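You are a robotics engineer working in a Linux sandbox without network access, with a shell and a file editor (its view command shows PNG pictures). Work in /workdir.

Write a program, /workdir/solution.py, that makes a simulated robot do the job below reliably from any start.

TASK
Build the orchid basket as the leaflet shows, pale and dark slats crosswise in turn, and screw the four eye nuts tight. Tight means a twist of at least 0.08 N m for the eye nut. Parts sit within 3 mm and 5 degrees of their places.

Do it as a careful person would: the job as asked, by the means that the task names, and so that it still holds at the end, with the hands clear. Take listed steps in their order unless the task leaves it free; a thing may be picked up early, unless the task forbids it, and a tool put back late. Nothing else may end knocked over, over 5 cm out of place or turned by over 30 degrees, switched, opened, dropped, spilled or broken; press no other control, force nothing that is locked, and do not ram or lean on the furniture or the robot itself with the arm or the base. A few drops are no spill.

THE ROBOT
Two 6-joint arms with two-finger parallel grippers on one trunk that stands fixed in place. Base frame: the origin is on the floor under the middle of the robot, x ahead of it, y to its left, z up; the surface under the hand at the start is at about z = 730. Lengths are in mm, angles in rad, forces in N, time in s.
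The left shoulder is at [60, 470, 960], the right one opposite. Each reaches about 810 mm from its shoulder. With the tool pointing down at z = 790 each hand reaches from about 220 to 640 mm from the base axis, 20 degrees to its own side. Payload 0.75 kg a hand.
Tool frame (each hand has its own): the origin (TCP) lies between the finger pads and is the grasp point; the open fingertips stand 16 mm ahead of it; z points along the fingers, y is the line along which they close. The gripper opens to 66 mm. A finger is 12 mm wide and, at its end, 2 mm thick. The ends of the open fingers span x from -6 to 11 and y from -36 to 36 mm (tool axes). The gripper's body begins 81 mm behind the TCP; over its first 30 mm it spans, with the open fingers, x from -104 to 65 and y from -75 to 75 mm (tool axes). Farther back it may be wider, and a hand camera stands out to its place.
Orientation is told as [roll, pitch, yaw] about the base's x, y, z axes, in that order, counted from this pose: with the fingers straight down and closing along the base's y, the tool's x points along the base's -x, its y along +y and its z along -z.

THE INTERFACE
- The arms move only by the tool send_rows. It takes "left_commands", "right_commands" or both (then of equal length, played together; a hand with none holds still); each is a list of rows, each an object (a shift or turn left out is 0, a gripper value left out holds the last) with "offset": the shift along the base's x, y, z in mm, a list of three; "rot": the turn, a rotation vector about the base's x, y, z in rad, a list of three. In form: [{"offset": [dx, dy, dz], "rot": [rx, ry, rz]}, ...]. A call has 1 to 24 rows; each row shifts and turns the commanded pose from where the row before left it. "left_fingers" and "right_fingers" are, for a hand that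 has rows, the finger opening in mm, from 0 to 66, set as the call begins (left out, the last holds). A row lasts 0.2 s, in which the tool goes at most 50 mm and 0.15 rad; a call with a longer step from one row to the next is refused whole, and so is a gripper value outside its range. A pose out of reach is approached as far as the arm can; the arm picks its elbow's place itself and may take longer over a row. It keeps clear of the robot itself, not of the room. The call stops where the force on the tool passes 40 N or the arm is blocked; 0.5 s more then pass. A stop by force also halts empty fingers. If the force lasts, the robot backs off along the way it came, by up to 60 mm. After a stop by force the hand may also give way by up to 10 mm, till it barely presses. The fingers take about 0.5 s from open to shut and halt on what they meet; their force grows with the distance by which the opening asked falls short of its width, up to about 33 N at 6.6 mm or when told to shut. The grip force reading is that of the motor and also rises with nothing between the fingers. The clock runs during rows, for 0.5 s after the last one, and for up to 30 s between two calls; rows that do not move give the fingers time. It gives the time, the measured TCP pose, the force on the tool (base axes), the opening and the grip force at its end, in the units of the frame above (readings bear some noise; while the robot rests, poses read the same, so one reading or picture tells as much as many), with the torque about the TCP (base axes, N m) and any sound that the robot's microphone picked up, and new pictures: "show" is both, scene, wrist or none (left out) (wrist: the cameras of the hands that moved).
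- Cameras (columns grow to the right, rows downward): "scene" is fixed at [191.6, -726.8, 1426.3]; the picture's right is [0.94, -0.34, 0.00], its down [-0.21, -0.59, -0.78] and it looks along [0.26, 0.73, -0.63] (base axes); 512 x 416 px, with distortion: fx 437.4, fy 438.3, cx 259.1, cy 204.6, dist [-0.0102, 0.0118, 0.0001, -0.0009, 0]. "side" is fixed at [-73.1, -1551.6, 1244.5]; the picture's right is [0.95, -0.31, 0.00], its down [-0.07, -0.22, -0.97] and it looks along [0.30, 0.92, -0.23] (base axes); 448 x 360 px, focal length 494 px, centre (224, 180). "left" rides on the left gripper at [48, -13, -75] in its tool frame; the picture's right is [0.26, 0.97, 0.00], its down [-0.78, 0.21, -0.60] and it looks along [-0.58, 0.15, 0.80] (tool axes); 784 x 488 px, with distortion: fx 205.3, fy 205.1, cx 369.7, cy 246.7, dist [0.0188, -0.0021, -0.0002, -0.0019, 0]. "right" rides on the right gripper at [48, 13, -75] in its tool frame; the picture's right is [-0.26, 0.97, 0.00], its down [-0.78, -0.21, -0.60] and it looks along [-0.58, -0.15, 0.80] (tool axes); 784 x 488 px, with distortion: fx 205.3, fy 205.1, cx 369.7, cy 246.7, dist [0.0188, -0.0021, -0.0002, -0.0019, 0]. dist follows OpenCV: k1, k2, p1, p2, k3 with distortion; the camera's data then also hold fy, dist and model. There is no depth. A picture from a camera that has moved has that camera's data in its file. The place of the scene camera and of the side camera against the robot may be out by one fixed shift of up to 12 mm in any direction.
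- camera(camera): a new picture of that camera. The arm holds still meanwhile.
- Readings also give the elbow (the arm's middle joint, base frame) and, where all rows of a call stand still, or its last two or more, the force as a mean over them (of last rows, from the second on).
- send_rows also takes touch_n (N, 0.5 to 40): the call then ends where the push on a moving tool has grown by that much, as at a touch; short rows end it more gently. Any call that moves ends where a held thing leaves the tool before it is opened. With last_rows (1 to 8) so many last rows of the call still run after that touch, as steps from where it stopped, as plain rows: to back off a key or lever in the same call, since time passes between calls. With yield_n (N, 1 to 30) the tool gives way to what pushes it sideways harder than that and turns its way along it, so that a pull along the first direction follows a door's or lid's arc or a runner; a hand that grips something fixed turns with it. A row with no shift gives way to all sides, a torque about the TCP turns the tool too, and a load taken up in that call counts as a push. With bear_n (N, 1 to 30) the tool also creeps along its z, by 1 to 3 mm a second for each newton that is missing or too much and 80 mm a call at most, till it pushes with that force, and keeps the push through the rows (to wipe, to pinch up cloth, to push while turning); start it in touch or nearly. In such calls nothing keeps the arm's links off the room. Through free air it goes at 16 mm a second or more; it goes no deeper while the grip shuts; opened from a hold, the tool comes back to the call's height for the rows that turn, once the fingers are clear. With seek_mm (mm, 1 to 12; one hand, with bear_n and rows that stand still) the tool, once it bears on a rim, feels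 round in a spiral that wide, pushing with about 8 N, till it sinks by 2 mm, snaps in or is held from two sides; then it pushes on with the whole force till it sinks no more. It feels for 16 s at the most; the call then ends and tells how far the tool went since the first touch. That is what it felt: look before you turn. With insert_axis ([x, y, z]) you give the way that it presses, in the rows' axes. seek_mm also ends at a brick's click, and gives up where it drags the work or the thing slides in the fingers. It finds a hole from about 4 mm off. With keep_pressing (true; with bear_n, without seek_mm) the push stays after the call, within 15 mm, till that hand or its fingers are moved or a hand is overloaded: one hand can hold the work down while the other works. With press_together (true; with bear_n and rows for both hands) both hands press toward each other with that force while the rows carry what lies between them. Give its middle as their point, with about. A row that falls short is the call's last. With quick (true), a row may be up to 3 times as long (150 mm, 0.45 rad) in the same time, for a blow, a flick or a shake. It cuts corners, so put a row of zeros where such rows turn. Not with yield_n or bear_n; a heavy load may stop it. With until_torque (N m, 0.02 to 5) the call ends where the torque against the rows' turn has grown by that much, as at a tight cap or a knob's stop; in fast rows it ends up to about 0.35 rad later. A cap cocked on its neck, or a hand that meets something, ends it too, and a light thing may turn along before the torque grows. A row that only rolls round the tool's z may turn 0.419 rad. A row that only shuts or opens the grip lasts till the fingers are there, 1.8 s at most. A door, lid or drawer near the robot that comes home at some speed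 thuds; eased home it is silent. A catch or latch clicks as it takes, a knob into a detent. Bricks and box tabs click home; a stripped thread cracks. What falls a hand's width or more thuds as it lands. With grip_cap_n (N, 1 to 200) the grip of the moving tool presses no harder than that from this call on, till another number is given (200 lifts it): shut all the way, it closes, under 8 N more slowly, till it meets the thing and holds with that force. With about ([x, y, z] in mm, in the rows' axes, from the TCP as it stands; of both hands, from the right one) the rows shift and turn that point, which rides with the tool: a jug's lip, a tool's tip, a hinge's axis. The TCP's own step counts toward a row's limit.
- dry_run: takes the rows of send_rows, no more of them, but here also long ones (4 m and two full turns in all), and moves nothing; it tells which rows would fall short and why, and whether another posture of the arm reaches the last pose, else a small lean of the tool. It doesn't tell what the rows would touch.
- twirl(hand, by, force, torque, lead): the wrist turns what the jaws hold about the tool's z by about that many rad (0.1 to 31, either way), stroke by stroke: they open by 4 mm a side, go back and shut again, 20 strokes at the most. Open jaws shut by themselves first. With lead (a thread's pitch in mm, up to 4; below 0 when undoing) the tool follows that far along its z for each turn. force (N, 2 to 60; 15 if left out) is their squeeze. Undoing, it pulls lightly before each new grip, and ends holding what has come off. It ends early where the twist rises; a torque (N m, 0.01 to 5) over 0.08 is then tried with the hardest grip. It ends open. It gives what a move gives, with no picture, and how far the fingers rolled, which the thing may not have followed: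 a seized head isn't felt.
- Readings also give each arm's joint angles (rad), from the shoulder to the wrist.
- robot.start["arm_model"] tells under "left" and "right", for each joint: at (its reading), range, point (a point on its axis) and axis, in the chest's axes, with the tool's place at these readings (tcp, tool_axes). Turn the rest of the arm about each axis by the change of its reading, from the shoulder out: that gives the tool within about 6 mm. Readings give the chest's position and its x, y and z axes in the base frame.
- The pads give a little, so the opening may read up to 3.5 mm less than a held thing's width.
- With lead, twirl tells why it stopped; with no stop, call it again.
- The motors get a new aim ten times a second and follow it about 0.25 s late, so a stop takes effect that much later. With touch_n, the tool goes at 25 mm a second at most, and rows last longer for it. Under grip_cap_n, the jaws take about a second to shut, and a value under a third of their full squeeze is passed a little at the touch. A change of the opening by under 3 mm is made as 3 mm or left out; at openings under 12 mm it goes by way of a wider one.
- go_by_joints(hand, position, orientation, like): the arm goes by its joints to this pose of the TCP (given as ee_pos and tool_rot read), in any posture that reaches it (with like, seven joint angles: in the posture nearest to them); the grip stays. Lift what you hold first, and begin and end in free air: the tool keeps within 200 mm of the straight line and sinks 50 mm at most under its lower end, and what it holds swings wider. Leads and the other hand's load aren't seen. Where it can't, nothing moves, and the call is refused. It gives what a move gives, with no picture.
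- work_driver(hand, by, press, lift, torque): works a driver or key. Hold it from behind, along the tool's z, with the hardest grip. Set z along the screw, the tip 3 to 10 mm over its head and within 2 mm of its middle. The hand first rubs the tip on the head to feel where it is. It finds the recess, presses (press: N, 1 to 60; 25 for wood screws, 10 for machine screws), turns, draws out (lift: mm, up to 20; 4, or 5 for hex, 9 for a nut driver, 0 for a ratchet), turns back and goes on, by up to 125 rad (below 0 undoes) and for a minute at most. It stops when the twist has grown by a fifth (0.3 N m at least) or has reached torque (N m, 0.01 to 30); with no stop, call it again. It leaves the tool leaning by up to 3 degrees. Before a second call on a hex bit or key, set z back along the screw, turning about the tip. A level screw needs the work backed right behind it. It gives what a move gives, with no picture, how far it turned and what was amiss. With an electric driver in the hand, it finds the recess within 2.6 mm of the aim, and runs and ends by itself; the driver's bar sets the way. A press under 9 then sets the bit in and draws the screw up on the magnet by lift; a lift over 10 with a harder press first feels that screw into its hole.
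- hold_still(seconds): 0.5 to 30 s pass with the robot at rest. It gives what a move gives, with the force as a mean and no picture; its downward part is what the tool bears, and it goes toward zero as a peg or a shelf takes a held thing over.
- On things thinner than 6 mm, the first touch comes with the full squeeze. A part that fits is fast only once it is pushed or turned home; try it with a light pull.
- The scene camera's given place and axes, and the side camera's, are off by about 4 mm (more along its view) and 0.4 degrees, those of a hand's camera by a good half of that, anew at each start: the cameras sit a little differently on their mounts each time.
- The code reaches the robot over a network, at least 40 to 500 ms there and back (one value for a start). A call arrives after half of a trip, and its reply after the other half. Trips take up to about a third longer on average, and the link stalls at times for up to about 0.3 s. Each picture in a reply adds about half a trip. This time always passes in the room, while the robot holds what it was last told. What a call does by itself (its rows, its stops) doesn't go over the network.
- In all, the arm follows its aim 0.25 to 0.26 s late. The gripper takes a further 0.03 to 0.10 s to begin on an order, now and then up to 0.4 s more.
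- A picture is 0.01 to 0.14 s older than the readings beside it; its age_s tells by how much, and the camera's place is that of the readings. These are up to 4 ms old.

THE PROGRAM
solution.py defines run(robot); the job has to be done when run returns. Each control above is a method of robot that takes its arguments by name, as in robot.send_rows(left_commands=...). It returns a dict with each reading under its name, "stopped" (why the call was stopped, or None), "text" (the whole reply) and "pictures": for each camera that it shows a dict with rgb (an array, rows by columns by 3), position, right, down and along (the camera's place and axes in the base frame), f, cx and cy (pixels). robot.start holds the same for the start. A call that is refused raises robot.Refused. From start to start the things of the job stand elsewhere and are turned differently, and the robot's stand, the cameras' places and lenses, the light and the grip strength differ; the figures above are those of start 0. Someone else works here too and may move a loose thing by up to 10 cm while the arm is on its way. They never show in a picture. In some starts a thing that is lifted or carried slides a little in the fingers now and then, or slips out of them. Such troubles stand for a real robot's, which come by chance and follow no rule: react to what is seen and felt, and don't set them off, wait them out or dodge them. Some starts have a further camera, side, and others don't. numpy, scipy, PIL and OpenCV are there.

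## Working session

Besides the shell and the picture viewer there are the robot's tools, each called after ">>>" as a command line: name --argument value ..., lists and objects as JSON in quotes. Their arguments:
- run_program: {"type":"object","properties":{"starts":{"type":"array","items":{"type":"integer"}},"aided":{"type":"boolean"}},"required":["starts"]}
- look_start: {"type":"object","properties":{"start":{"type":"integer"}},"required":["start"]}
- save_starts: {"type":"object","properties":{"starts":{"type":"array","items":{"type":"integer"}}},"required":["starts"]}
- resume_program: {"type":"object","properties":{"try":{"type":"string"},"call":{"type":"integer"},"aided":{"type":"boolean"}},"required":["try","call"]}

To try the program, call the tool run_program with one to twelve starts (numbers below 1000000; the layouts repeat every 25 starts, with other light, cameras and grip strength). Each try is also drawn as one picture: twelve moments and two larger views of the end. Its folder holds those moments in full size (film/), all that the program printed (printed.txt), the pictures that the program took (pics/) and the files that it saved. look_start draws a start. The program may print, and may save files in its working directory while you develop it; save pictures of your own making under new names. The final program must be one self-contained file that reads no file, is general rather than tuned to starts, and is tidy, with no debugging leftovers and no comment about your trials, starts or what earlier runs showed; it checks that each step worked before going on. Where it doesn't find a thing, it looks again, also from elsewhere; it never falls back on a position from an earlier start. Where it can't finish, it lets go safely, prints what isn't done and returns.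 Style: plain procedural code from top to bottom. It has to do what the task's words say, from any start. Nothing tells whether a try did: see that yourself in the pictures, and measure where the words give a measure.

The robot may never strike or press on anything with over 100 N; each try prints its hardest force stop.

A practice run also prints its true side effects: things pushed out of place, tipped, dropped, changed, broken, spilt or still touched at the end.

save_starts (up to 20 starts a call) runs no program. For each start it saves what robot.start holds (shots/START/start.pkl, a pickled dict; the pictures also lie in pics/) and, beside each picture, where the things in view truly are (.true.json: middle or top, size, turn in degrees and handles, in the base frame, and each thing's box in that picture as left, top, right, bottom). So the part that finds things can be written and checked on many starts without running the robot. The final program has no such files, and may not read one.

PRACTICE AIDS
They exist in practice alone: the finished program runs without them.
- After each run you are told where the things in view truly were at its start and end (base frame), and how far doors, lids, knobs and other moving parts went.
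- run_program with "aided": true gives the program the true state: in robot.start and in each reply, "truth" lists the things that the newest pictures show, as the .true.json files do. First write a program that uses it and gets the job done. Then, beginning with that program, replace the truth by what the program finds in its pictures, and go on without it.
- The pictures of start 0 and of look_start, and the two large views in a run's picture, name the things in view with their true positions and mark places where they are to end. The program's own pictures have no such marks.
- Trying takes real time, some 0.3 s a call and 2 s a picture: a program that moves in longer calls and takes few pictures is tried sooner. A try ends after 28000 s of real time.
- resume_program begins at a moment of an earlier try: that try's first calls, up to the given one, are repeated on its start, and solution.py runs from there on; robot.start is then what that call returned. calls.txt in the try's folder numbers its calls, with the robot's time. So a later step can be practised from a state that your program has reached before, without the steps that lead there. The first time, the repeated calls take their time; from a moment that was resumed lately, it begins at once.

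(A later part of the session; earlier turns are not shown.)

```bash
cd /workdir && wc -l src/*.py dev/*.py && cat src/p1_core.py src/p1b_move.py
```

```text
   21 src/p0_debug.py
  119 src/p1_core.py
  129 src/p1b_move.py
  140 src/p2_cal.py
  352 src/p3_see.py
  229 src/p4_plan.py
   39 src/p6_job.py
   12 dev/build.py
   21 dev/calfit.py
   21 dev/e1.py
   26 dev/e2.py
   35 dev/e3.py
   64 dev/e4.py
   29 dev/e5.py
    5 dev/e6.py
   33 dev/env.py
    5 dev/ex.py
   73 dev/lib0.py
   16 dev/mont.py
    9 dev/plot.py
    3 dev/s9.py
    6 dev/state.py
   16 dev/top.py
  112 dev/vis0.py
 1515 total
"""Builds the orchid basket and screws its four eye nuts tight.

Both hand cameras survey the mat, and its texture serves to calibrate the arms.
The base is set where the left hand reaches all of it; the right hand passes the
far parts over. Lengths are in mm, angles in rad, poses are 4 x 4 matrices.
"""
from itertools import islice
from types import SimpleNamespace

import cv2
import numpy as np
from scipy.optimize import least_squares
from scipy.spatial import cKDTree
from scipy.spatial.transform import Rotation

HANDS = ('left', 'right')
SHOULDER = {'left': np.array([60., 470, 960]), 'right': np.array([60., -470, 960])}
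JOINT_SIGN = {'left': np.array([-1, 1, 1, -1, 1, -1]), 'right': np.ones(6)}
UPPER_ARM, FOREARM, HAND, ELBOW_BEND = 305.94, 300., 200., 0.1974
DOWN = np.diag([-1., 1, -1, 1])
MAT_Z = 739.

W = SimpleNamespace()


class Trouble(Exception):
    """A step did not work."""


# ---------------------------------------------------------------- geometry

def rot(x=0., y=0., z=0.):
    T = np.eye(4)
    T[:3, :3] = cv2.Rodrigues(np.array([x, y, z], float))[0]
    return T


def shift(x=0., y=0., z=0.):
    T = np.eye(4)
    T[:3, 3] = x, y, z
    return T


def lying(x, y, z, yaw):
    return shift(x, y, z) @ rot(z=yaw)


def inv(T):
    out = np.eye(4)
    out[:3, :3] = T[:3, :3].T
    out[:3, 3] = -T[:3, :3].T @ T[:3, 3]
    return out


def apply(T, points):
    return np.asarray(points, float) @ T[:3, :3].T + T[:3, 3]


def turn_of(T):
    return Rotation.from_matrix(T[:3, :3]).as_rotvec()


def yaw_of(T):
    return np.arctan2(T[1, 0], T[0, 0])


def wrap(angle, period=2 * np.pi):
    return (angle + period / 2) % period - period / 2


def norm(v):
    return np.linalg.norm(v, axis=-1)


# ---------------------------------------------------------------- arm model

def forward(hand, q):
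    return (shift(*SHOULDER[hand]) @ rot(z=q[0]) @ rot(y=q[1] + ELBOW_BEND) @ shift(z=UPPER_ARM)
            @ rot(y=q[2] - ELBOW_BEND) @ shift(z=FOREARM) @ rot(z=q[3]) @ rot(y=q[4]) @ rot(z=q[5])
            @ shift(z=HAND))


def inverse(hand, T):
    wrist = T[:3, 3] - HAND * T[:3, 2] - SHOULDER[hand]
    d = min(norm(wrist), UPPER_ARM + FOREARM - 0.1)
    heading = np.arctan2(wrist[1], wrist[0])
    lift = (np.arctan2(np.hypot(wrist[0], wrist[1]), wrist[2]) - ELBOW_BEND
            - np.arccos((UPPER_ARM ** 2 + d * d - FOREARM ** 2) / (2 * UPPER_ARM * d)))
    elbow = ELBOW_BEND + np.arccos((d * d - UPPER_ARM ** 2 - FOREARM ** 2) / (2 * UPPER_ARM * FOREARM))
    rest = rot(y=-lift - elbow) @ rot(z=-heading) @ T
    roll = wrap(np.arctan2(rest[1, 2], rest[0, 2]), np.pi)
    rest = rot(z=-roll) @ rest
    return np.array([heading, lift, elbow, roll, np.arctan2(rest[0, 2], rest[2, 2]),
                     np.arctan2(rest[1, 0], rest[1, 1])])


def read_pose(hand):
    T = shift(*W.reply[hand + '_ee_pos'])
    T[:3, :3] = Rotation.from_euler('xyz', W.reply[hand + '_tool_rot']).as_matrix() @ DOWN[:3, :3]
    return T


def read_joints(hand):
    return np.delete(W.reply[hand + '_joint angles'], 2) * JOINT_SIGN[hand]


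def correction(hand, q, errors):
    """Takes a pose as read to the true one; errors are six joint offsets and a shift."""
    return shift(*errors[6:9]) @ forward(hand, q + errors[:6]) @ inv(forward(hand, q))


def tool(hand):
    return correction(hand, read_joints(hand), W.errors[hand]) @ read_pose(hand)


def joints_for(hand, T):
    """The joint readings at which the tool truly stands at T."""
    errors = W.errors[hand]
    return inverse(hand, shift(*-errors[6:9]) @ T) - errors[:6]


# ---------------------------------------------------------------- moving

STRETCH = 587.
FRICTION = np.array([0.003, 0.021, 0.006, 0.003, 0.005, 0.003])
RUN_UP = np.array([0.01, -0.045, -0.02, -0.015, 0.05, 0.02])


def hand_pose(x, y, z, yaw=0., lean=0.):
    """Fingers down, the camera's side facing away from yaw; a lean swings the fingertips toward yaw."""
    return lying(x, y, z, yaw) @ rot(y=-lean) @ DOWN


def reachable(hand, T, spare=0.):
    wrist = T[:3, 3] - HAND * T[:3, 2] - SHOULDER[hand]
    if norm(wrist) > STRETCH - 2 * spare or norm(wrist[:2]) < 170 + 2 * spare:
        return False
    q, spare = joints_for(hand, T), 0.01 * spare
    return q[1] < 1.16 - spare and abs(q[3]) < 1.35 - spare and 0.3 + spare < q[4] < 2.1 - spare and abs(q[5]) < 2.97 - spare


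def send(hand, path, fingers=None, **options):
    """Plays commanded poses, one a row; tells whether all were played."""
    if fingers is not None:
        options[hand + '_fingers'] = float(fingers)
    show = options.pop('show', None)
    for first in range(0, len(path), 24):
        rows = []
        for T in path[first:first + 24]:
            last, W.command[hand] = W.command[hand], T
            rows.append({'offset': (T[:3, 3] - last[:3, 3]).tolist(), 'rot': turn_of(T @ inv(last)).tolist()})
        if show and first + 24 >= len(path):
            options['show'] = show
        W.reply = W.robot.send_rows(**{hand + '_commands': rows}, **options)
        W.calls += 1  #D
        if W.reply['stopped']:
            print('STOP', W.calls, W.reply['stopped'])  #D
            W.command[hand] = read_pose(hand)
            return False
    return True


def between(hand, start, end, speed):
    """Poses along the straight line, eased at both ends, with the wrist rolling within its range."""
    rolls = [inverse(hand, T)[5] for T in (start, end)]
    a, b = (T @ rot(z=-roll) for T, roll in zip((start, end), rolls))
    swing, way = turn_of(b @ inv(a)), end[:3, 3] - start[:3, 3]
    count = int(max(norm(way) / speed, (norm(swing) + abs(rolls[1] - rolls[0])) / 0.12) * 1.2) + 1
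    pace = np.minimum(np.minimum(np.arange(count) + 0.6, np.arange(count)[::-1] + 0.6) / min(2.5, 0.15 * count + 0.5), 1)
    path = []
    for share in np.cumsum(pace) / pace.sum():
        T = rot(*swing * share) @ a @ rot(z=rolls[0] + (rolls[1] - rolls[0]) * share)
        T[:3, 3] = start[:3, 3] + way * share
        path.append(T)
    return path


def sag(q):
    """How far gravity pulls the joints off their command."""
    forearm = np.sin(q[1] + q[2])
    return np.array([0, 0.024 * np.sin(q[1] + ELBOW_BEND) + 0.011 * forearm, 0.008 * forearm, 0, 0, 0])


def go(hand, *poses, speed=40, rest=1, **options):
    """Moves the tool through these true poses, with the joints' friction allowed for."""
    path, now = [], read_joints(hand)
    for T in poses:
        q = joints_for(hand, T)
        W.lag[hand] = np.clip(W.lag[hand] + q - now, -FRICTION, FRICTION)
        path += between(hand, path[-1] if path else W.command[hand], forward(hand, q - sag(q) + W.lag[hand]), speed)
        now = q
    if not send(hand, path + path[-1:] * rest, **options):
        raise Trouble('the hand met something')
    print('  go', hand, T[:3, 3], q, tool(hand)[:3, 3] - T[:3, 3])  #D


def hop(hand, q):
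    """A short move by the joints to these commanded angles, which repeats far better than rows do."""
    T = forward(hand, q)
    angles = Rotation.from_matrix(T[:3, :3] @ DOWN[:3, :3]).as_euler('xyz')
    try:
        W.reply = W.robot.go_by_joints(hand=hand, position=T[:3, 3].tolist(), orientation=angles.tolist(),
                                       like=np.insert(q * JOINT_SIGN[hand], 2, 0).tolist())
    except W.robot.Refused:
        print('hop refused')  #D
        return send(hand, between(hand, W.command[hand], T, 10) + [T])
    W.calls += 1  #D
    if W.reply['stopped']: print('STOP hop', W.calls, W.reply['stopped'])  #D
    W.command[hand] = read_pose(hand) if W.reply['stopped'] else T
    return not W.reply['stopped']


def step_to(hand, T, detour=0):
    """A short move on from where the tool has settled."""
    q = joints_for(hand, T)
    W.lag[hand] = -FRICTION * np.sign(RUN_UP)
    if not hop(hand, q - sag(q) + W.lag[hand] + W.trim[hand] + detour):
        raise Trouble('the hand met something')


def settle(hand, T, tolerance, points=((0, 0, 0),)):
    """Brings these points of the tool over their places at T, always by the same run-up from above."""
    for attempt in range(7):
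        step_to(hand, T, RUN_UP)
        step_to(hand, T)
        gap = apply(tool(hand), points) - apply(T, points)
        error = inverse(hand, read_pose(hand)) - joints_for(hand, T)
        print('  settle', gap.ravel(), error * 1000)  #D
        if np.abs(gap).max() > 9:
            raise Trouble('the hand is held off its place')
        if norm(gap[:, :2]).max() < tolerance * (1 + 0.2 * attempt) and np.abs(gap[:, 2]).max() < 1 + tolerance:
            break
        W.trim[hand] = np.clip(W.trim[hand] - error * (0.6 if attempt else 0.9), -0.03, 0.03)


def set_fingers(hand, width, **options):
    send(hand, [W.command[hand]] * 2, fingers=width, **options)
    return W.reply[hand + '_grip_width']


def look(hand, *poses, **options):
    """Goes through the poses, comes to rest and takes a picture."""
    if poses:
        go(hand, *poses, rest=4, show='wrist', **options)
    if not poses or hand not in (W.reply.get('pictures') or {}):
        send(hand, [W.command[hand]] * 2, show='wrist')
    keep(hand)  #D
    return make_view(hand, W.reply['pictures'][hand], read_joints(hand))
```

```bash
cd /workdir && cat src/p2_cal.py src/p3_see.py
```

```text
# ---------------------------------------------------------------- pictures

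def make_view(hand, picture, joints):
    image = cv2.GaussianBlur(picture['rgb'].astype(np.float32), (0, 0), 0.6)
    log = np.log(cv2.GaussianBlur(image, (0, 0), 0.6) + 4)
    red, yellow = log[..., 0] - log[..., 1], log[..., 1] - log[..., 2]
    bluish = (red[:200] < -0.06) & (yellow[:200] < 0.13) & (image[:200, :, 1] > 75)
    if bluish.sum() > 15000:
        W.cast[hand] = np.median(red[:200][bluish]) + 0.15, np.median(yellow[:200][bluish]) + 0.05
    red, yellow = red - W.cast[hand][0], yellow - W.cast[hand][1]
    black = (image.max(2) < 120) & (np.abs(red) < 0.09) & (np.abs(yellow) < 0.14)
    black = cv2.morphologyEx(black.astype(np.uint8), cv2.MORPH_OPEN, np.ones((5, 5), np.uint8))
    black[:165] = 0
    labels = cv2.connectedComponents(black)[1]
    fingers = np.isin(labels, labels[-8][labels[-8] > 0]).astype(np.uint8)
    u, _, vt = np.linalg.svd(np.array([picture['right'], picture['down'], picture['along']], float).T)
    told = shift(*picture['position'])
    told[:3, :3] = u @ vt
    view = SimpleNamespace(
        hand=hand, image=image, red=red, yellow=yellow, told=told, joints=joints,
        free=1. - cv2.dilate(fingers, np.ones((9, 9), np.uint8)).astype(np.float32),
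        K=np.array([[picture['f'], 0, picture['cx']], [0, picture.get('fy', picture['f']), picture['cy']], [0, 0, 1]]),
        dist=np.array(picture.get('dist', np.zeros(5)), float))
    view.pose = camera_pose(view, W.errors[hand])
    return view


def camera_pose(view, errors):
    return correction(view.hand, view.joints, errors) @ view.told @ shift(*errors[9:12]) @ rot(*errors[12:15])


def project(view, points):
    p = apply(inv(view.pose), points)
    depth = np.maximum(p[..., 2], 1e-3)
    x, y = p[..., 0] / depth, p[..., 1] / depth
    k1, k2, p1, p2, k3 = view.dist
    r = np.minimum(x * x + y * y, 7)
    gain = 1 + r * (k1 + r * (k2 + r * k3))
    u = view.K[0, 0] * (x * gain + 2 * p1 * x * y + p2 * (r + 2 * x * x)) + view.K[0, 2]
    v = view.K[1, 1] * (y * gain + p1 * (r + 2 * y * y) + 2 * p2 * x * y) + view.K[1, 2]
    return np.clip(np.stack([u, v], -1), -9e3, 9e3)


def sample(image, pixels):
    """The image's values at these pixels, zero outside it."""
    flat = pixels.astype(np.float32).reshape(len(pixels), -1, 2)
    return cv2.remap(image, flat[..., 0], flat[..., 1], cv2.INTER_LINEAR).reshape(pixels.shape[:-1] + image.shape[2:])


MAP_CORNER, MAP_SIZE = np.array([120., -560]), (620, 1240)


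def map_points(z, cell=1.):
    x, y = np.meshgrid(np.arange(0, MAP_SIZE[0], cell), np.arange(0, MAP_SIZE[1], cell), indexing='ij')
    return np.stack([x + MAP_CORNER[0], y + MAP_CORNER[1], np.full(x.shape, z)], -1)


def slant(view, points):
    """Tangent of the angle between the plumb line and the camera's ray to each point."""
    ray = points - view.pose[:3, 3]
    return norm(ray[..., :2]) / -ray[..., 2]


def is_mat(view):
    return ((view.red < -0.07) & (view.red + view.yellow < -0.1) & (view.yellow > -0.22)).astype(np.float32)


# ---------------------------------------------------------------- calibration

def mat_texture(view, cell, margin):
    """The mat as seen from above, and where it is bare for this margin around."""
    points = map_points(MAT_Z, cell)
    pixels = project(view, points)
    seen = (sample(view.free, pixels) > 0.99) & (slant(view, points) < 1.3)
    if margin:
        bare = cv2.morphologyEx(sample(is_mat(view), pixels), cv2.MORPH_CLOSE, np.ones((3, 3), np.uint8)) > 0.5
        seen &= cv2.erode(bare.astype(np.uint8), np.ones((margin, margin), np.uint8)) > 0
    grey = np.log(sample(view.image, pixels).sum(2) + 10)
    weight = seen.astype(np.float32)
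    fine, coarse = (cv2.GaussianBlur(grey * weight, (0, 0), s) / (cv2.GaussianBlur(weight, (0, 0), s) + 1e-4)
                    for s in (1., 7.))
    return (fine - coarse) * weight, weight


def match_textures(first, second, half, reach):
    """Pairs of map cells that show the same patch."""
    (a, seen_a), (b, seen_b) = first, second
    both = cv2.blur(seen_a * seen_b, (2 * half + 1,) * 2)
    wide, pairs = half + reach, []
    for i in range(wide, a.shape[0] - wide, half):
        for j in range(wide, a.shape[1] - wide, half):
            if both[i, j] < 0.85:
                continue
            score = cv2.matchTemplate(b[i - wide:i + wide + 1, j - wide:j + wide + 1],
                                      a[i - half:i + half + 1, j - half:j + half + 1], cv2.TM_CCORR_NORMED)
            _, best, _, (n, m) = cv2.minMaxLoc(score)
            if best > 0.55 and 0 < m < 2 * reach and 0 < n < 2 * reach:
                peak = [0.5 * (s[0] - s[2]) / (s[0] - 2 * s[1] + s[2] - 1e-9)
                        for s in (score[m - 1:m + 2, n], score[m, n - 1:n + 2])]
                pairs.append([[i, j], [i + m - reach + peak[0], j + n - reach + peak[1]]])
    return np.array(pairs, float).reshape(-1, 2, 2)


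def calibrate(views):
    """Fits both arms' errors so that all views show the mat in the same place; gives the misfit."""
    spread = np.tile([0.012] * 3 + [0.05] * 3 + [5.] * 3 + [2.5] * 3 + [0.005] * 3, 2)
    for cell, half, reach, margin, mixed in ((2, 14, 22, 0, False), (2, 10, 8, 3, False), (2, 12, 14, 3, True),
                                             (1, 14, 4, 9, True)):
        textures = [mat_texture(view, cell, margin) for view in views]
        owners, rays = [], []
        for i, first in enumerate(views):
            for j, second in enumerate(views[:i]):
                if mixed or first.hand == second.hand:
                    pairs = match_textures(textures[i], textures[j], half, reach)
                    points = np.dstack([pairs * cell + MAP_CORNER, np.full((len(pairs), 2), MAT_Z)])
                    rays.append(np.stack([apply(inv(first.pose), points[:, 0]), apply(inv(second.pose), points[:, 1])], 1))
                    owners += [(i, j)] * len(pairs)
        if len(owners) < 60:
            return np.inf
        rays, owners = np.concatenate(rays), np.array(owners)

        def misfit(x, scale):
            errors = dict(zip(HANDS, (x * spread).reshape(2, -1)))
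            poses = np.array([camera_pose(view, errors[view.hand]) for view in views])[owners]
            ways, eyes = np.einsum('nkij,nkj->nki', poses[..., :3, :3], rays), poses[..., :3, 3]
            spots = eyes[..., :2] + ways[..., :2] * (MAT_Z - eyes[..., 2:]) / ways[..., 2:]
            gaps = (spots[:, 0] - spots[:, 1]).ravel() / scale
            return np.r_[np.sign(gaps) * np.sqrt(np.log1p(gaps ** 2)), x]

        x = np.concatenate([W.errors[hand] for hand in HANDS]) / spread
        for scale in (cell * reach / 4, cell * reach / 10):
            x = least_squares(misfit, x, args=(scale,), max_nfev=15).x
        W.errors = dict(zip(HANDS, (x * spread).reshape(2, -1)))
        for view in views:
            view.pose = camera_pose(view, W.errors[view.hand])
        left = np.median(np.abs(misfit(x, 1.)[:-30]))
        print('cal', len(rays), left)  #D
    return left


# ---------------------------------------------------------------- the parts

MAT = np.array([167., 428])
SLAT = np.array([90., 8, 7])
HOLE, HOLE_RADIUS, ROD_TOP = 72., 3., 119.
TIE = np.array([6., 64, 3])
COLLAR_RADIUS, COLLAR_HEIGHT, RING_CENTRE, RING_RADIUS, RING_WIRE = 8.1, 10., 21., 10.5, 2.9
NUT_DROOP = np.arctan2(COLLAR_RADIUS - RING_WIRE, RING_CENTRE + RING_RADIUS - COLLAR_HEIGHT)


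def block(kind, pose, half=SLAT, holes=True):
    return SimpleNamespace(kind=kind, pose=pose, half=half, holes=holes)


def moved(T, blocks):
    return [block(b.kind, T @ b.pose, b.half, b.holes) for b in blocks]


BASE = ([block('dark', shift(0, y, 7), holes=False) for y in (-HOLE, HOLE)]
        + [block('dark', shift(x, 0, TIE[2]), TIE, False) for x in (-48, 48)])
LAYERS = [[block('pale', lying(x, 0, 21, np.pi / 2)) for x in (-24, 24)]] + [
    [block('dark', shift(0, side, 21 + 14 * n)) if n % 2 else block('pale', lying(side, 0, 21 + 14 * n, np.pi / 2))
     for side in (-HOLE, HOLE)] for n in range(7)]
RODS = np.array([[x, y, 0] for x in (-HOLE, HOLE) for y in (-HOLE, HOLE)])


def nut_beads():
    """The eye nut as balls (x, y, z, radius): origin under its collar, ring in the x-z plane."""
    a = np.linspace(0, 2 * np.pi, 40, endpoint=False)
    c, s, one = np.cos(a), np.sin(a), np.ones(40)
    ring = np.c_[RING_RADIUS * c, 0 * c, RING_CENTRE + RING_RADIUS * s, RING_WIRE * one]
    rims = [np.c_[(COLLAR_RADIUS - 1.5) * c, (COLLAR_RADIUS - 1.5) * s, z * one, 1.5 * one]
            for z in (1.5, COLLAR_HEIGHT - 1.5)]
    core = np.c_[(COLLAR_RADIUS - 4.5) * c, (COLLAR_RADIUS - 4.5) * s, COLLAR_HEIGHT / 2 * one, 4.5 * one][::3]
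    return np.concatenate([ring, core] + rims)


def nut_lying(x, y, yaw):
    """The collar's open end is at x, y; the ring lies toward yaw."""
    return (lying(x, y, MAT_Z + COLLAR_RADIUS * np.cos(NUT_DROOP) + COLLAR_HEIGHT * np.sin(NUT_DROOP), yaw)
            @ rot(y=np.pi / 2 + NUT_DROOP) @ rot(z=np.pi / 2))


def standing(nut_pose):
    return nut_pose[2, 2] > 0.9


def basket():
    return moved(W.base, BASE + W.built)


def loose_slats(but=None):
    return [block(t.kind, t.pose) for t in W.things if t.kind != 'nut' and t is not but]


# ---------------------------------------------------------------- fitting parts to pictures

def share_of(view, kind):
    """How far each pixel has the colour of this kind of thing, from 0 to 1."""
    def ramp(value, low, high):
        return np.clip((value - low) / (high - low), 0, 1)

    dark = ramp(view.red - 0.75 * view.yellow, 0.02, 0.1) * ramp(view.red, 0.05, 0.13)
    brass = ramp(view.yellow - 1.6 * view.red, 0.15, 0.27) * ramp(view.yellow, 0.12, 0.42) * ramp(view.image[..., 2], 165, 135)
    pale = ramp(view.yellow, 0.13, 0.21) * (1 - dark) * (1 - brass)
    return {'dark': dark, 'nut': brass, 'pale': pale}[kind]


def cast_rays(eye, ways, blocks):
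    """For each ray the kind of the first block that it meets, and after how many times its length."""
    nearest, kinds = np.full(len(ways), np.inf), np.full(len(ways), 'none')
    for b in blocks:
        start, local = apply(inv(b.pose), eye), ways @ b.pose[:3, :3] + 1e-12
        one, other = (-b.half - start) / local, (b.half - start) / local
        enter, leave = np.minimum(one, other).max(1), np.maximum(one, other).min(1)
        hit = (enter < leave) & (enter > 0) & (enter < nearest)
        nearest[hit], kinds[hit] = enter[hit], b.kind
    return kinds, nearest


def outline(b, eye):
    """Points on the block's edges as seen from the eye: where, the edge's way, a way into the block, and the sort.

    Sort 0 is the outline, 1 the rim of a hole, 2 the crease between the top and a side."""
    seen_from, found = apply(inv(b.pose), eye), []
    upward = np.abs(b.pose[2, :3]).argmax()
    for axis in range(3):
        i, j = (axis + 1) % 3, (axis + 2) % 3
        along = np.linspace(2.5 - b.half[axis], b.half[axis] - 2.5, max(2, int(b.half[axis] / 2.5)) + 2 * (axis == 1))
        for si, sj in ((-1, -1), (-1, 1), (1, -1), (1, 1)):
            faces = int(si * seen_from[i] > b.half[i]) + int(sj * seen_from[j] > b.half[j])
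            rows = np.zeros((len(along), 10))
            rows[:, [i, j, 3 + axis, 6 + i, 6 + j]] = si * b.half[i], sj * b.half[j], 1, -si, -sj
            rows[:, axis] = along
            if faces == 1:
                found.append(rows)
            elif faces == 2 and axis != upward:
                other = i + j - upward
                rows[:, [6 + upward, 9]] = 0, 2
                if (abs(seen_from[other]) - b.half[other]) > 0.25 * abs(seen_from[upward]):
                    found.append(rows)
    if b.holes:
        a = np.arange(16) * np.pi / 8
        out, face = np.c_[np.cos(a), np.sin(a), 0 * a], np.sign(seen_from[2]) * b.half[2]
        found += [np.c_[out * HOLE_RADIUS + [x, 0, face], -out[:, 1], out[:, 0], 0 * a, out, 1 + 0 * a] for x in (-HOLE, HOLE)]
    rows = np.concatenate(found)
    return apply(b.pose, rows[:, :3]), rows[:, 3:6] @ b.pose[:3, :3].T, rows[:, 6:9] @ b.pose[:3, :3].T, rows[:, 9]


def visible_edges(view, blocks, others):
    """Edge points of the blocks that the picture should show, each with the colour mix that drops across it."""
    eye = view.pose[:3, 3]
    outlines = [outline(b, eye) for b in blocks]
    points, along, inward, sort = (np.concatenate(x) for x in zip(*outlines))
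    kinds = np.concatenate([[b.kind] * len(o[0]) for b, o in zip(blocks, outlines)])
    pixels, ray = project(view, points), points - eye
    out = np.cross(along, ray)
    out *= (-np.sign((out * inward).sum(1)) / (norm(out) + 1e-9))[:, None]
    out /= (norm(project(view, points + 0.1 * out) - pixels) * 10 + 1e-9)[:, None]
    height, width = view.free.shape
    good = ((sample(view.free, pixels) > 0.99) & (norm(ray) < 430) & (ray @ view.pose[:3, 2] > 15)
            & (np.abs(pixels - [width / 2, height / 2]) < [width / 2 - 5, height / 2 - 5]).all(1))
    points, along, sort, kinds, ray, out = (x[good] for x in (points, along, sort, kinds, ray, out))
    scene = blocks + others
    good = cast_rays(eye, ray, scene)[1] > 1 - 1 / norm(ray)
    inner, near, far = (cast_rays(eye, ray + step * out, scene)[0] for step in (-2.5, 0.5, 2.5))
    good &= (inner == kinds) & (near == far) & ((near == kinds) == (sort > 0)) | (sort == 1)
    mixes = np.array([[1, 0, -0.8], [1, 0, 0], [0, -0.5, -0.5], [0, 1, 0]])
    mix = mixes[np.select([sort == 1, sort == 2, kinds == 'dark', near == 'dark'], [0, 1, 2, 3], 0)]
    return SimpleNamespace(points=points[good], along=along[good], out=out[good], mix=mix[good],
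                           hole=sort[good] == 1, crease=sort[good] == 2)


def seek_edges(view, edges, motion, reach):
    """Looks across each outline point, moved so, for the real edge; gives it, the way out, and whether it is there."""
    points = apply(motion, edges.points)
    pixels = project(view, points)
    along = project(view, points + 0.2 * edges.along) - pixels
    along /= norm(along)[:, None] + 1e-9
    out = np.c_[-along[:, 1], along[:, 0]]
    out *= np.sign(((project(view, points + edges.out) - pixels) * out).sum(1))[:, None]
    steps = np.arange(-reach - 2, reach + 2.1, 0.5)
    line = pixels[:, None] + steps[:, None] * out[:, None]
    sideways = (along * ~edges.hole[:, None])[:, None]
    profile = (sum(sample(view.image, line + k * sideways) for k in (-1.5, 0, 1.5)) / 3 * edges.mix[:, None]).sum(2)
    drop, steps = profile[:, :-4] - profile[:, 4:], steps[2:-2]
    peak = (drop[:, 1:-1] >= drop[:, :-2]) & (drop[:, 1:-1] >= drop[:, 2:])
    k = (drop[:, 1:-1] * peak * np.exp(-0.8 * (steps[1:-1] / reach) ** 2)).argmax(1) + 1
    before, top, after = (drop[np.arange(len(k)), k + d] for d in (-1, 0, 1))
    offset = steps[k] + np.clip(0.25 * (before - after) / np.minimum(before - 2 * top + after, -1e-6), -0.5, 0.5)
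    found = pixels + out * offset[:, None]
    there = (top > 7) & (top >= before) & (top >= after) & (sample(view.free, found + 2 * out) > 0.5)
    return found, out, there, offset


def nudged(T, x):
    """T shifted by x[:3] and turned by x[3:], both in its own axes."""
    return T @ shift(*x[:3]) @ rot(*x[3:])


ON_MAT = np.array([20, 20, 0.1, 0.001, 0.001, 0.2])


def fit_blocks(views, T, blocks, others, spread=ON_MAT, reaches=(8, 5, 3, 2, 2)):
    """Moves the blocks as one from pose T onto the pictures' edges.

    Gives the pose, the share of the outline that is met, and the pose's uncertainty."""
    x, met, doubt = np.zeros(6), 0., spread
    for step, reach in enumerate(reaches):
        now = nudged(T, x * spread)
        if step in (0, len(reaches) - 2):
            drawn, all_edges = now, [(view, visible_edges(view, moved(now, blocks), others)) for view in views]
        data, offsets = [], []
        for view, edges in all_edges:
            if len(edges.points):
                found, out, there, offset = seek_edges(view, edges, now @ inv(drawn), reach)
                offsets.append(np.where(there, offset, 9)[~edges.crease])
                there &= ~(edges.hole | edges.crease) | (reach <= 5)
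                data.append((view, apply(inv(drawn), edges.points[there]), found[there], out[there]))
        if sum(len(d[1]) for d in data) < 12:
            return T, 0., spread
        met, scale = np.mean(np.abs(np.concatenate(offsets)) < 1), max(0.5, reach / 4)

        def misfit(x):
            pose = nudged(T, x * spread)
            gaps = np.concatenate([((project(view, apply(pose, points)) - found) * out).sum(1)
                                   for view, points, found, out in data]) / scale
            return np.r_[np.sign(gaps) * np.sqrt(np.log1p(gaps ** 2)), x]

        result = least_squares(misfit, x, max_nfev=8)
        x, doubt = result.x, np.sqrt(np.diag(np.linalg.inv(result.jac.T @ result.jac))) * spread
    return nudged(T, x * spread), met, doubt


def nut_patch(view, T, others, size=30):
    """The rays around a nut at T that nothing hides, and how much brass each shows."""
    eye, centre = view.pose[:3, 3], apply(T, [0, 0, 20])
    ahead = (centre - eye) / norm(centre - eye)
    across = np.cross(ahead, view.pose[:3, 1])
    across /= norm(across)
    a, b = (g.reshape(-1, 1) for g in np.meshgrid(*[np.arange(-size, size + 0.1, size / 30)] * 2))
    points = (centre + a * across + b * np.cross(ahead, across))[np.hypot(a, b)[:, 0] <= size]
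    pixels, ways = project(view, points), points - eye
    clear = (sample(view.free, pixels) > 0.99) & (cast_rays(eye, ways, others)[1] > 1) & (ahead @ view.pose[:3, 2] > 0.2)
    return eye, (ways / norm(ways)[:, None])[clear], sample(share_of(view, 'nut'), pixels)[clear]


def nut_cover(T, eye, ways, blur):
    """How far a nut at T covers each ray."""
    beads = nut_beads()
    centres = apply(T, beads[:, :3]) - eye
    gap = (np.sqrt(np.maximum((centres ** 2).sum(1) - (ways @ centres.T) ** 2, 0)) - beads[:, 3]).min(1)
    return 0.5 - 0.5 * np.tanh(gap / blur)


def fit_nut(patches, T, spread, blurs=(2., 0.7)):
    """Moves a nut from pose T, in the base's axes, onto the brass; gives the pose and their overlap."""
    brass = np.concatenate([patch[2] for patch in patches])
    if brass.sum() < 30:
        return T, 0.
    centre = shift(*apply(T, [0, 0, 18]))

    def pose(x):
        return nudged(centre, x * spread) @ inv(centre) @ T

    def cover(x, blur):
        return np.concatenate([nut_cover(pose(x), eye, ways, blur) for eye, ways, _ in patches])

    x = np.zeros(6)
    for blur in blurs:
        x = least_squares(lambda x: np.r_[cover(x, blur) - brass, x], x, max_nfev=8).x
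    drawn = cover(x, blurs[-1])
    return pose(x), np.minimum(drawn, brass).sum() / np.maximum(drawn, brass).sum()


NUT_ON_MAT = np.array([10, 10, 0.3, 0.01, 0.01, 1.])


def find_nut(views, x, y, others):
    """The pose of a nut that lies or stands near x, y, and how well it fits."""
    spot = np.array([x, y, MAT_Z + 8])
    patches = [nut_patch(view, shift(x, y, MAT_Z - 8), others, 36) for view in sorted(views, key=lambda v: norm(v.pose[:3, 3] - spot))]
    patches = [patch for patch in patches if len(patch[1]) > 2000][:3]
    if not patches:
        return shift(*spot), 0.
    rough = [(eye, ways[::5], brass[::5]) for eye, ways, brass in patches]
    yaws = np.arange(6) * np.pi / 3
    guesses = [nut_lying(x - 19 * np.cos(a), y - 19 * np.sin(a), a) for a in yaws] + [lying(x, y, MAT_Z, a) for a in yaws[:3]]
    best = max((fit_nut(rough, T, NUT_ON_MAT, (3., 1.)) for T in guesses), key=lambda fit: fit[1])
    return fit_nut(patches, best[0], NUT_ON_MAT, (0.7,))


# ---------------------------------------------------------------- finding parts

def top_view(views, kind, top, bottom, hidden_by=()):
    """A map, in cells of 2 mm, of where this colour fills the heights from bottom to top."""
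    total, weights = 0, 0.01
    upper, lower = map_points(top, 2), map_points(bottom, 2)
    for view in views:
        share, high, low = share_of(view, kind), project(view, upper), project(view, lower)
        weight = (sample(view.free, high) * sample(view.free, low) > 0.99) * np.exp(-2 * slant(view, upper) ** 2)
        seen = weight > 0.02
        weight[seen] *= cast_rays(view.pose[:3, 3], upper[seen] - view.pose[:3, 3], hidden_by)[1] > 1
        total, weights = total + np.minimum(sample(share, high), sample(share, low)) * weight * seen, weights + weight * seen
    return (total / weights).astype(np.float32)


def matches(chart, blocks, least):
    """Places (x, y, yaw) where the map shows these blocks' footprint, best first."""
    cells = np.moveaxis(np.mgrid[-130:131:2, -130:131:2, :1][..., 0], 0, -1)
    best, turned = np.zeros(chart.shape), np.zeros(chart.shape)
    for yaw in np.arange(90) * np.pi / 90:
        gap = np.min([(np.abs(apply(inv(rot(z=yaw) @ b.pose), cells))[..., :2] - b.half[:2]).max(-1) for b in blocks], 0)
        inside, around = gap < -1, (gap > 1.5) & (gap < 6)
        score = cv2.filter2D(chart, -1, (inside / inside.sum() - around / around.sum()).astype(np.float32))
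        turned[score > best] = yaw
        best = np.maximum(best, score)
    peaks = np.argwhere((best > least) & (best == cv2.dilate(best, np.ones((7, 7)))))
    return [(*(2 * p + MAP_CORNER), turned[tuple(p)]) for p in sorted(peaks, key=lambda p: -best[tuple(p)])]


def nearest_views(views, T, count=5):
    def worth(view):
        points = apply(T, [[-80, 0, 0], [0, 0, 0], [80, 0, 0]])
        return (sample(view.free, project(view, points)) / norm(points - view.pose[:3, 3]) ** 2).sum()
    return sorted(views, key=worth)[-count:]


def overlaps(T, blocks):
    """Tells whether most of a slat at T lies within these blocks."""
    points = apply(T, np.outer(np.linspace(-85, 85, 18), [1, 0, 0]))
    inside = sum((np.abs(apply(inv(b.pose), points)) < b.half + 3).all(1) for b in blocks)
    return np.mean(inside > 0) > 0.15


def find_basket(views):
    """Sets W.base from the topmost whole layer's footprint."""
    level = [b for b in BASE + W.built[:len(W.built) // 2 * 2]]
    top = max(b.pose[2, 3] for b in level)
    level = BASE if top < 10 else [b for b in level if b.pose[2, 3] == top]
    chart = top_view(views, level[0].kind, MAT_Z + top + 6, MAT_Z + top - 5)
    fits = []
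    for x, y, yaw in matches(chart, level, 0.3)[:4]:
        for T in (lying(x, y, MAT_Z, yaw), lying(x, y, MAT_Z, yaw + np.pi))[:1 + len(W.built) % 2]:
            fits.append(fit_blocks(nearest_views(views, T), T, BASE + W.built, []))
    T, met, _ = max(fits, key=lambda fit: fit[1], default=(None, 0, None))
    print('basket', [round(f[1], 2) for f in fits])  #D
    if met < 0.62:
        raise Trouble('the base is not to be seen')
    W.base = T


def find_things(views):
    """Sets W.things to the loose slats and nuts in these views."""
    W.things, built = [], basket()
    for kind in ('pale', 'dark'):
        chart = top_view(views, kind, MAT_Z + 13, MAT_Z + 2, built[4:])
        for x, y, yaw in matches(chart, [block(kind, shift())], 0.35):
            T = lying(x, y, MAT_Z + SLAT[2], yaw)
            if not overlaps(T, built + loose_slats()):
                T, met, _ = fit_blocks(nearest_views(views, T), T, [block(kind, shift())], built + loose_slats(), reaches=(5, 3, 2, 2))
                print(kind, T[:3, 3], round(np.degrees(yaw_of(T)), 1), round(met, 2))  #D
                if met > 0.45 and not overlaps(T, built + loose_slats()):
                    W.things.append(SimpleNamespace(kind=kind, pose=T))
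    chart = cv2.GaussianBlur(top_view(views, 'nut', MAT_Z + 8, MAT_Z + 8, built[4:]), (0, 0), 6)
    for peak in np.argwhere((chart > 0.12) & (chart == cv2.dilate(chart, np.ones((15, 15))))):
        T, met = find_nut(views, *(2 * peak + MAP_CORNER), built + loose_slats())
        print('nut', T[:3, 3], T[:3, 2], round(met, 2), chart[tuple(peak)])  #D
        if met > 0.4 and all(norm(t.pose[:3, 3] - T[:3, 3]) > 8 for t in W.things):
            W.things.append(SimpleNamespace(kind='nut', pose=T))


def find_mat(views):
    """Sets W.mat to the pose at which the mat's outline takes in the most of its colour."""
    points, total, weights = map_points(MAT_Z, 2), 0, 0.01
    for view in views:
        pixels = project(view, points)
        weight = (sample(view.free, pixels) > 0.99) * np.exp(-2 * slant(view, points) ** 2)
        total, weights = total + sample(is_mat(view), pixels) * weight, weights + weight
    cells, middles, best = points[total / weights > 0.5], np.arange(-200, 700), 0
    for yaw in np.arange(-0.2, 0.2, 0.004):
        turned, middle = apply(rot(z=-yaw), cells)[:, :2], []
        for row, half in zip(np.sort(turned, 0).T, MAT):
            counts = np.searchsorted(row, middles + half) - np.searchsorted(row, middles - half)
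            middle.append(middles[counts.argmax()])
        count = (np.abs(turned - middle) < MAT).all(1).sum()
        if count > best:
            best, W.mat = count, rot(z=yaw) @ shift(*middle, MAT_Z)
    if best < 15000:
        raise Trouble('the mat is not to be seen')
```

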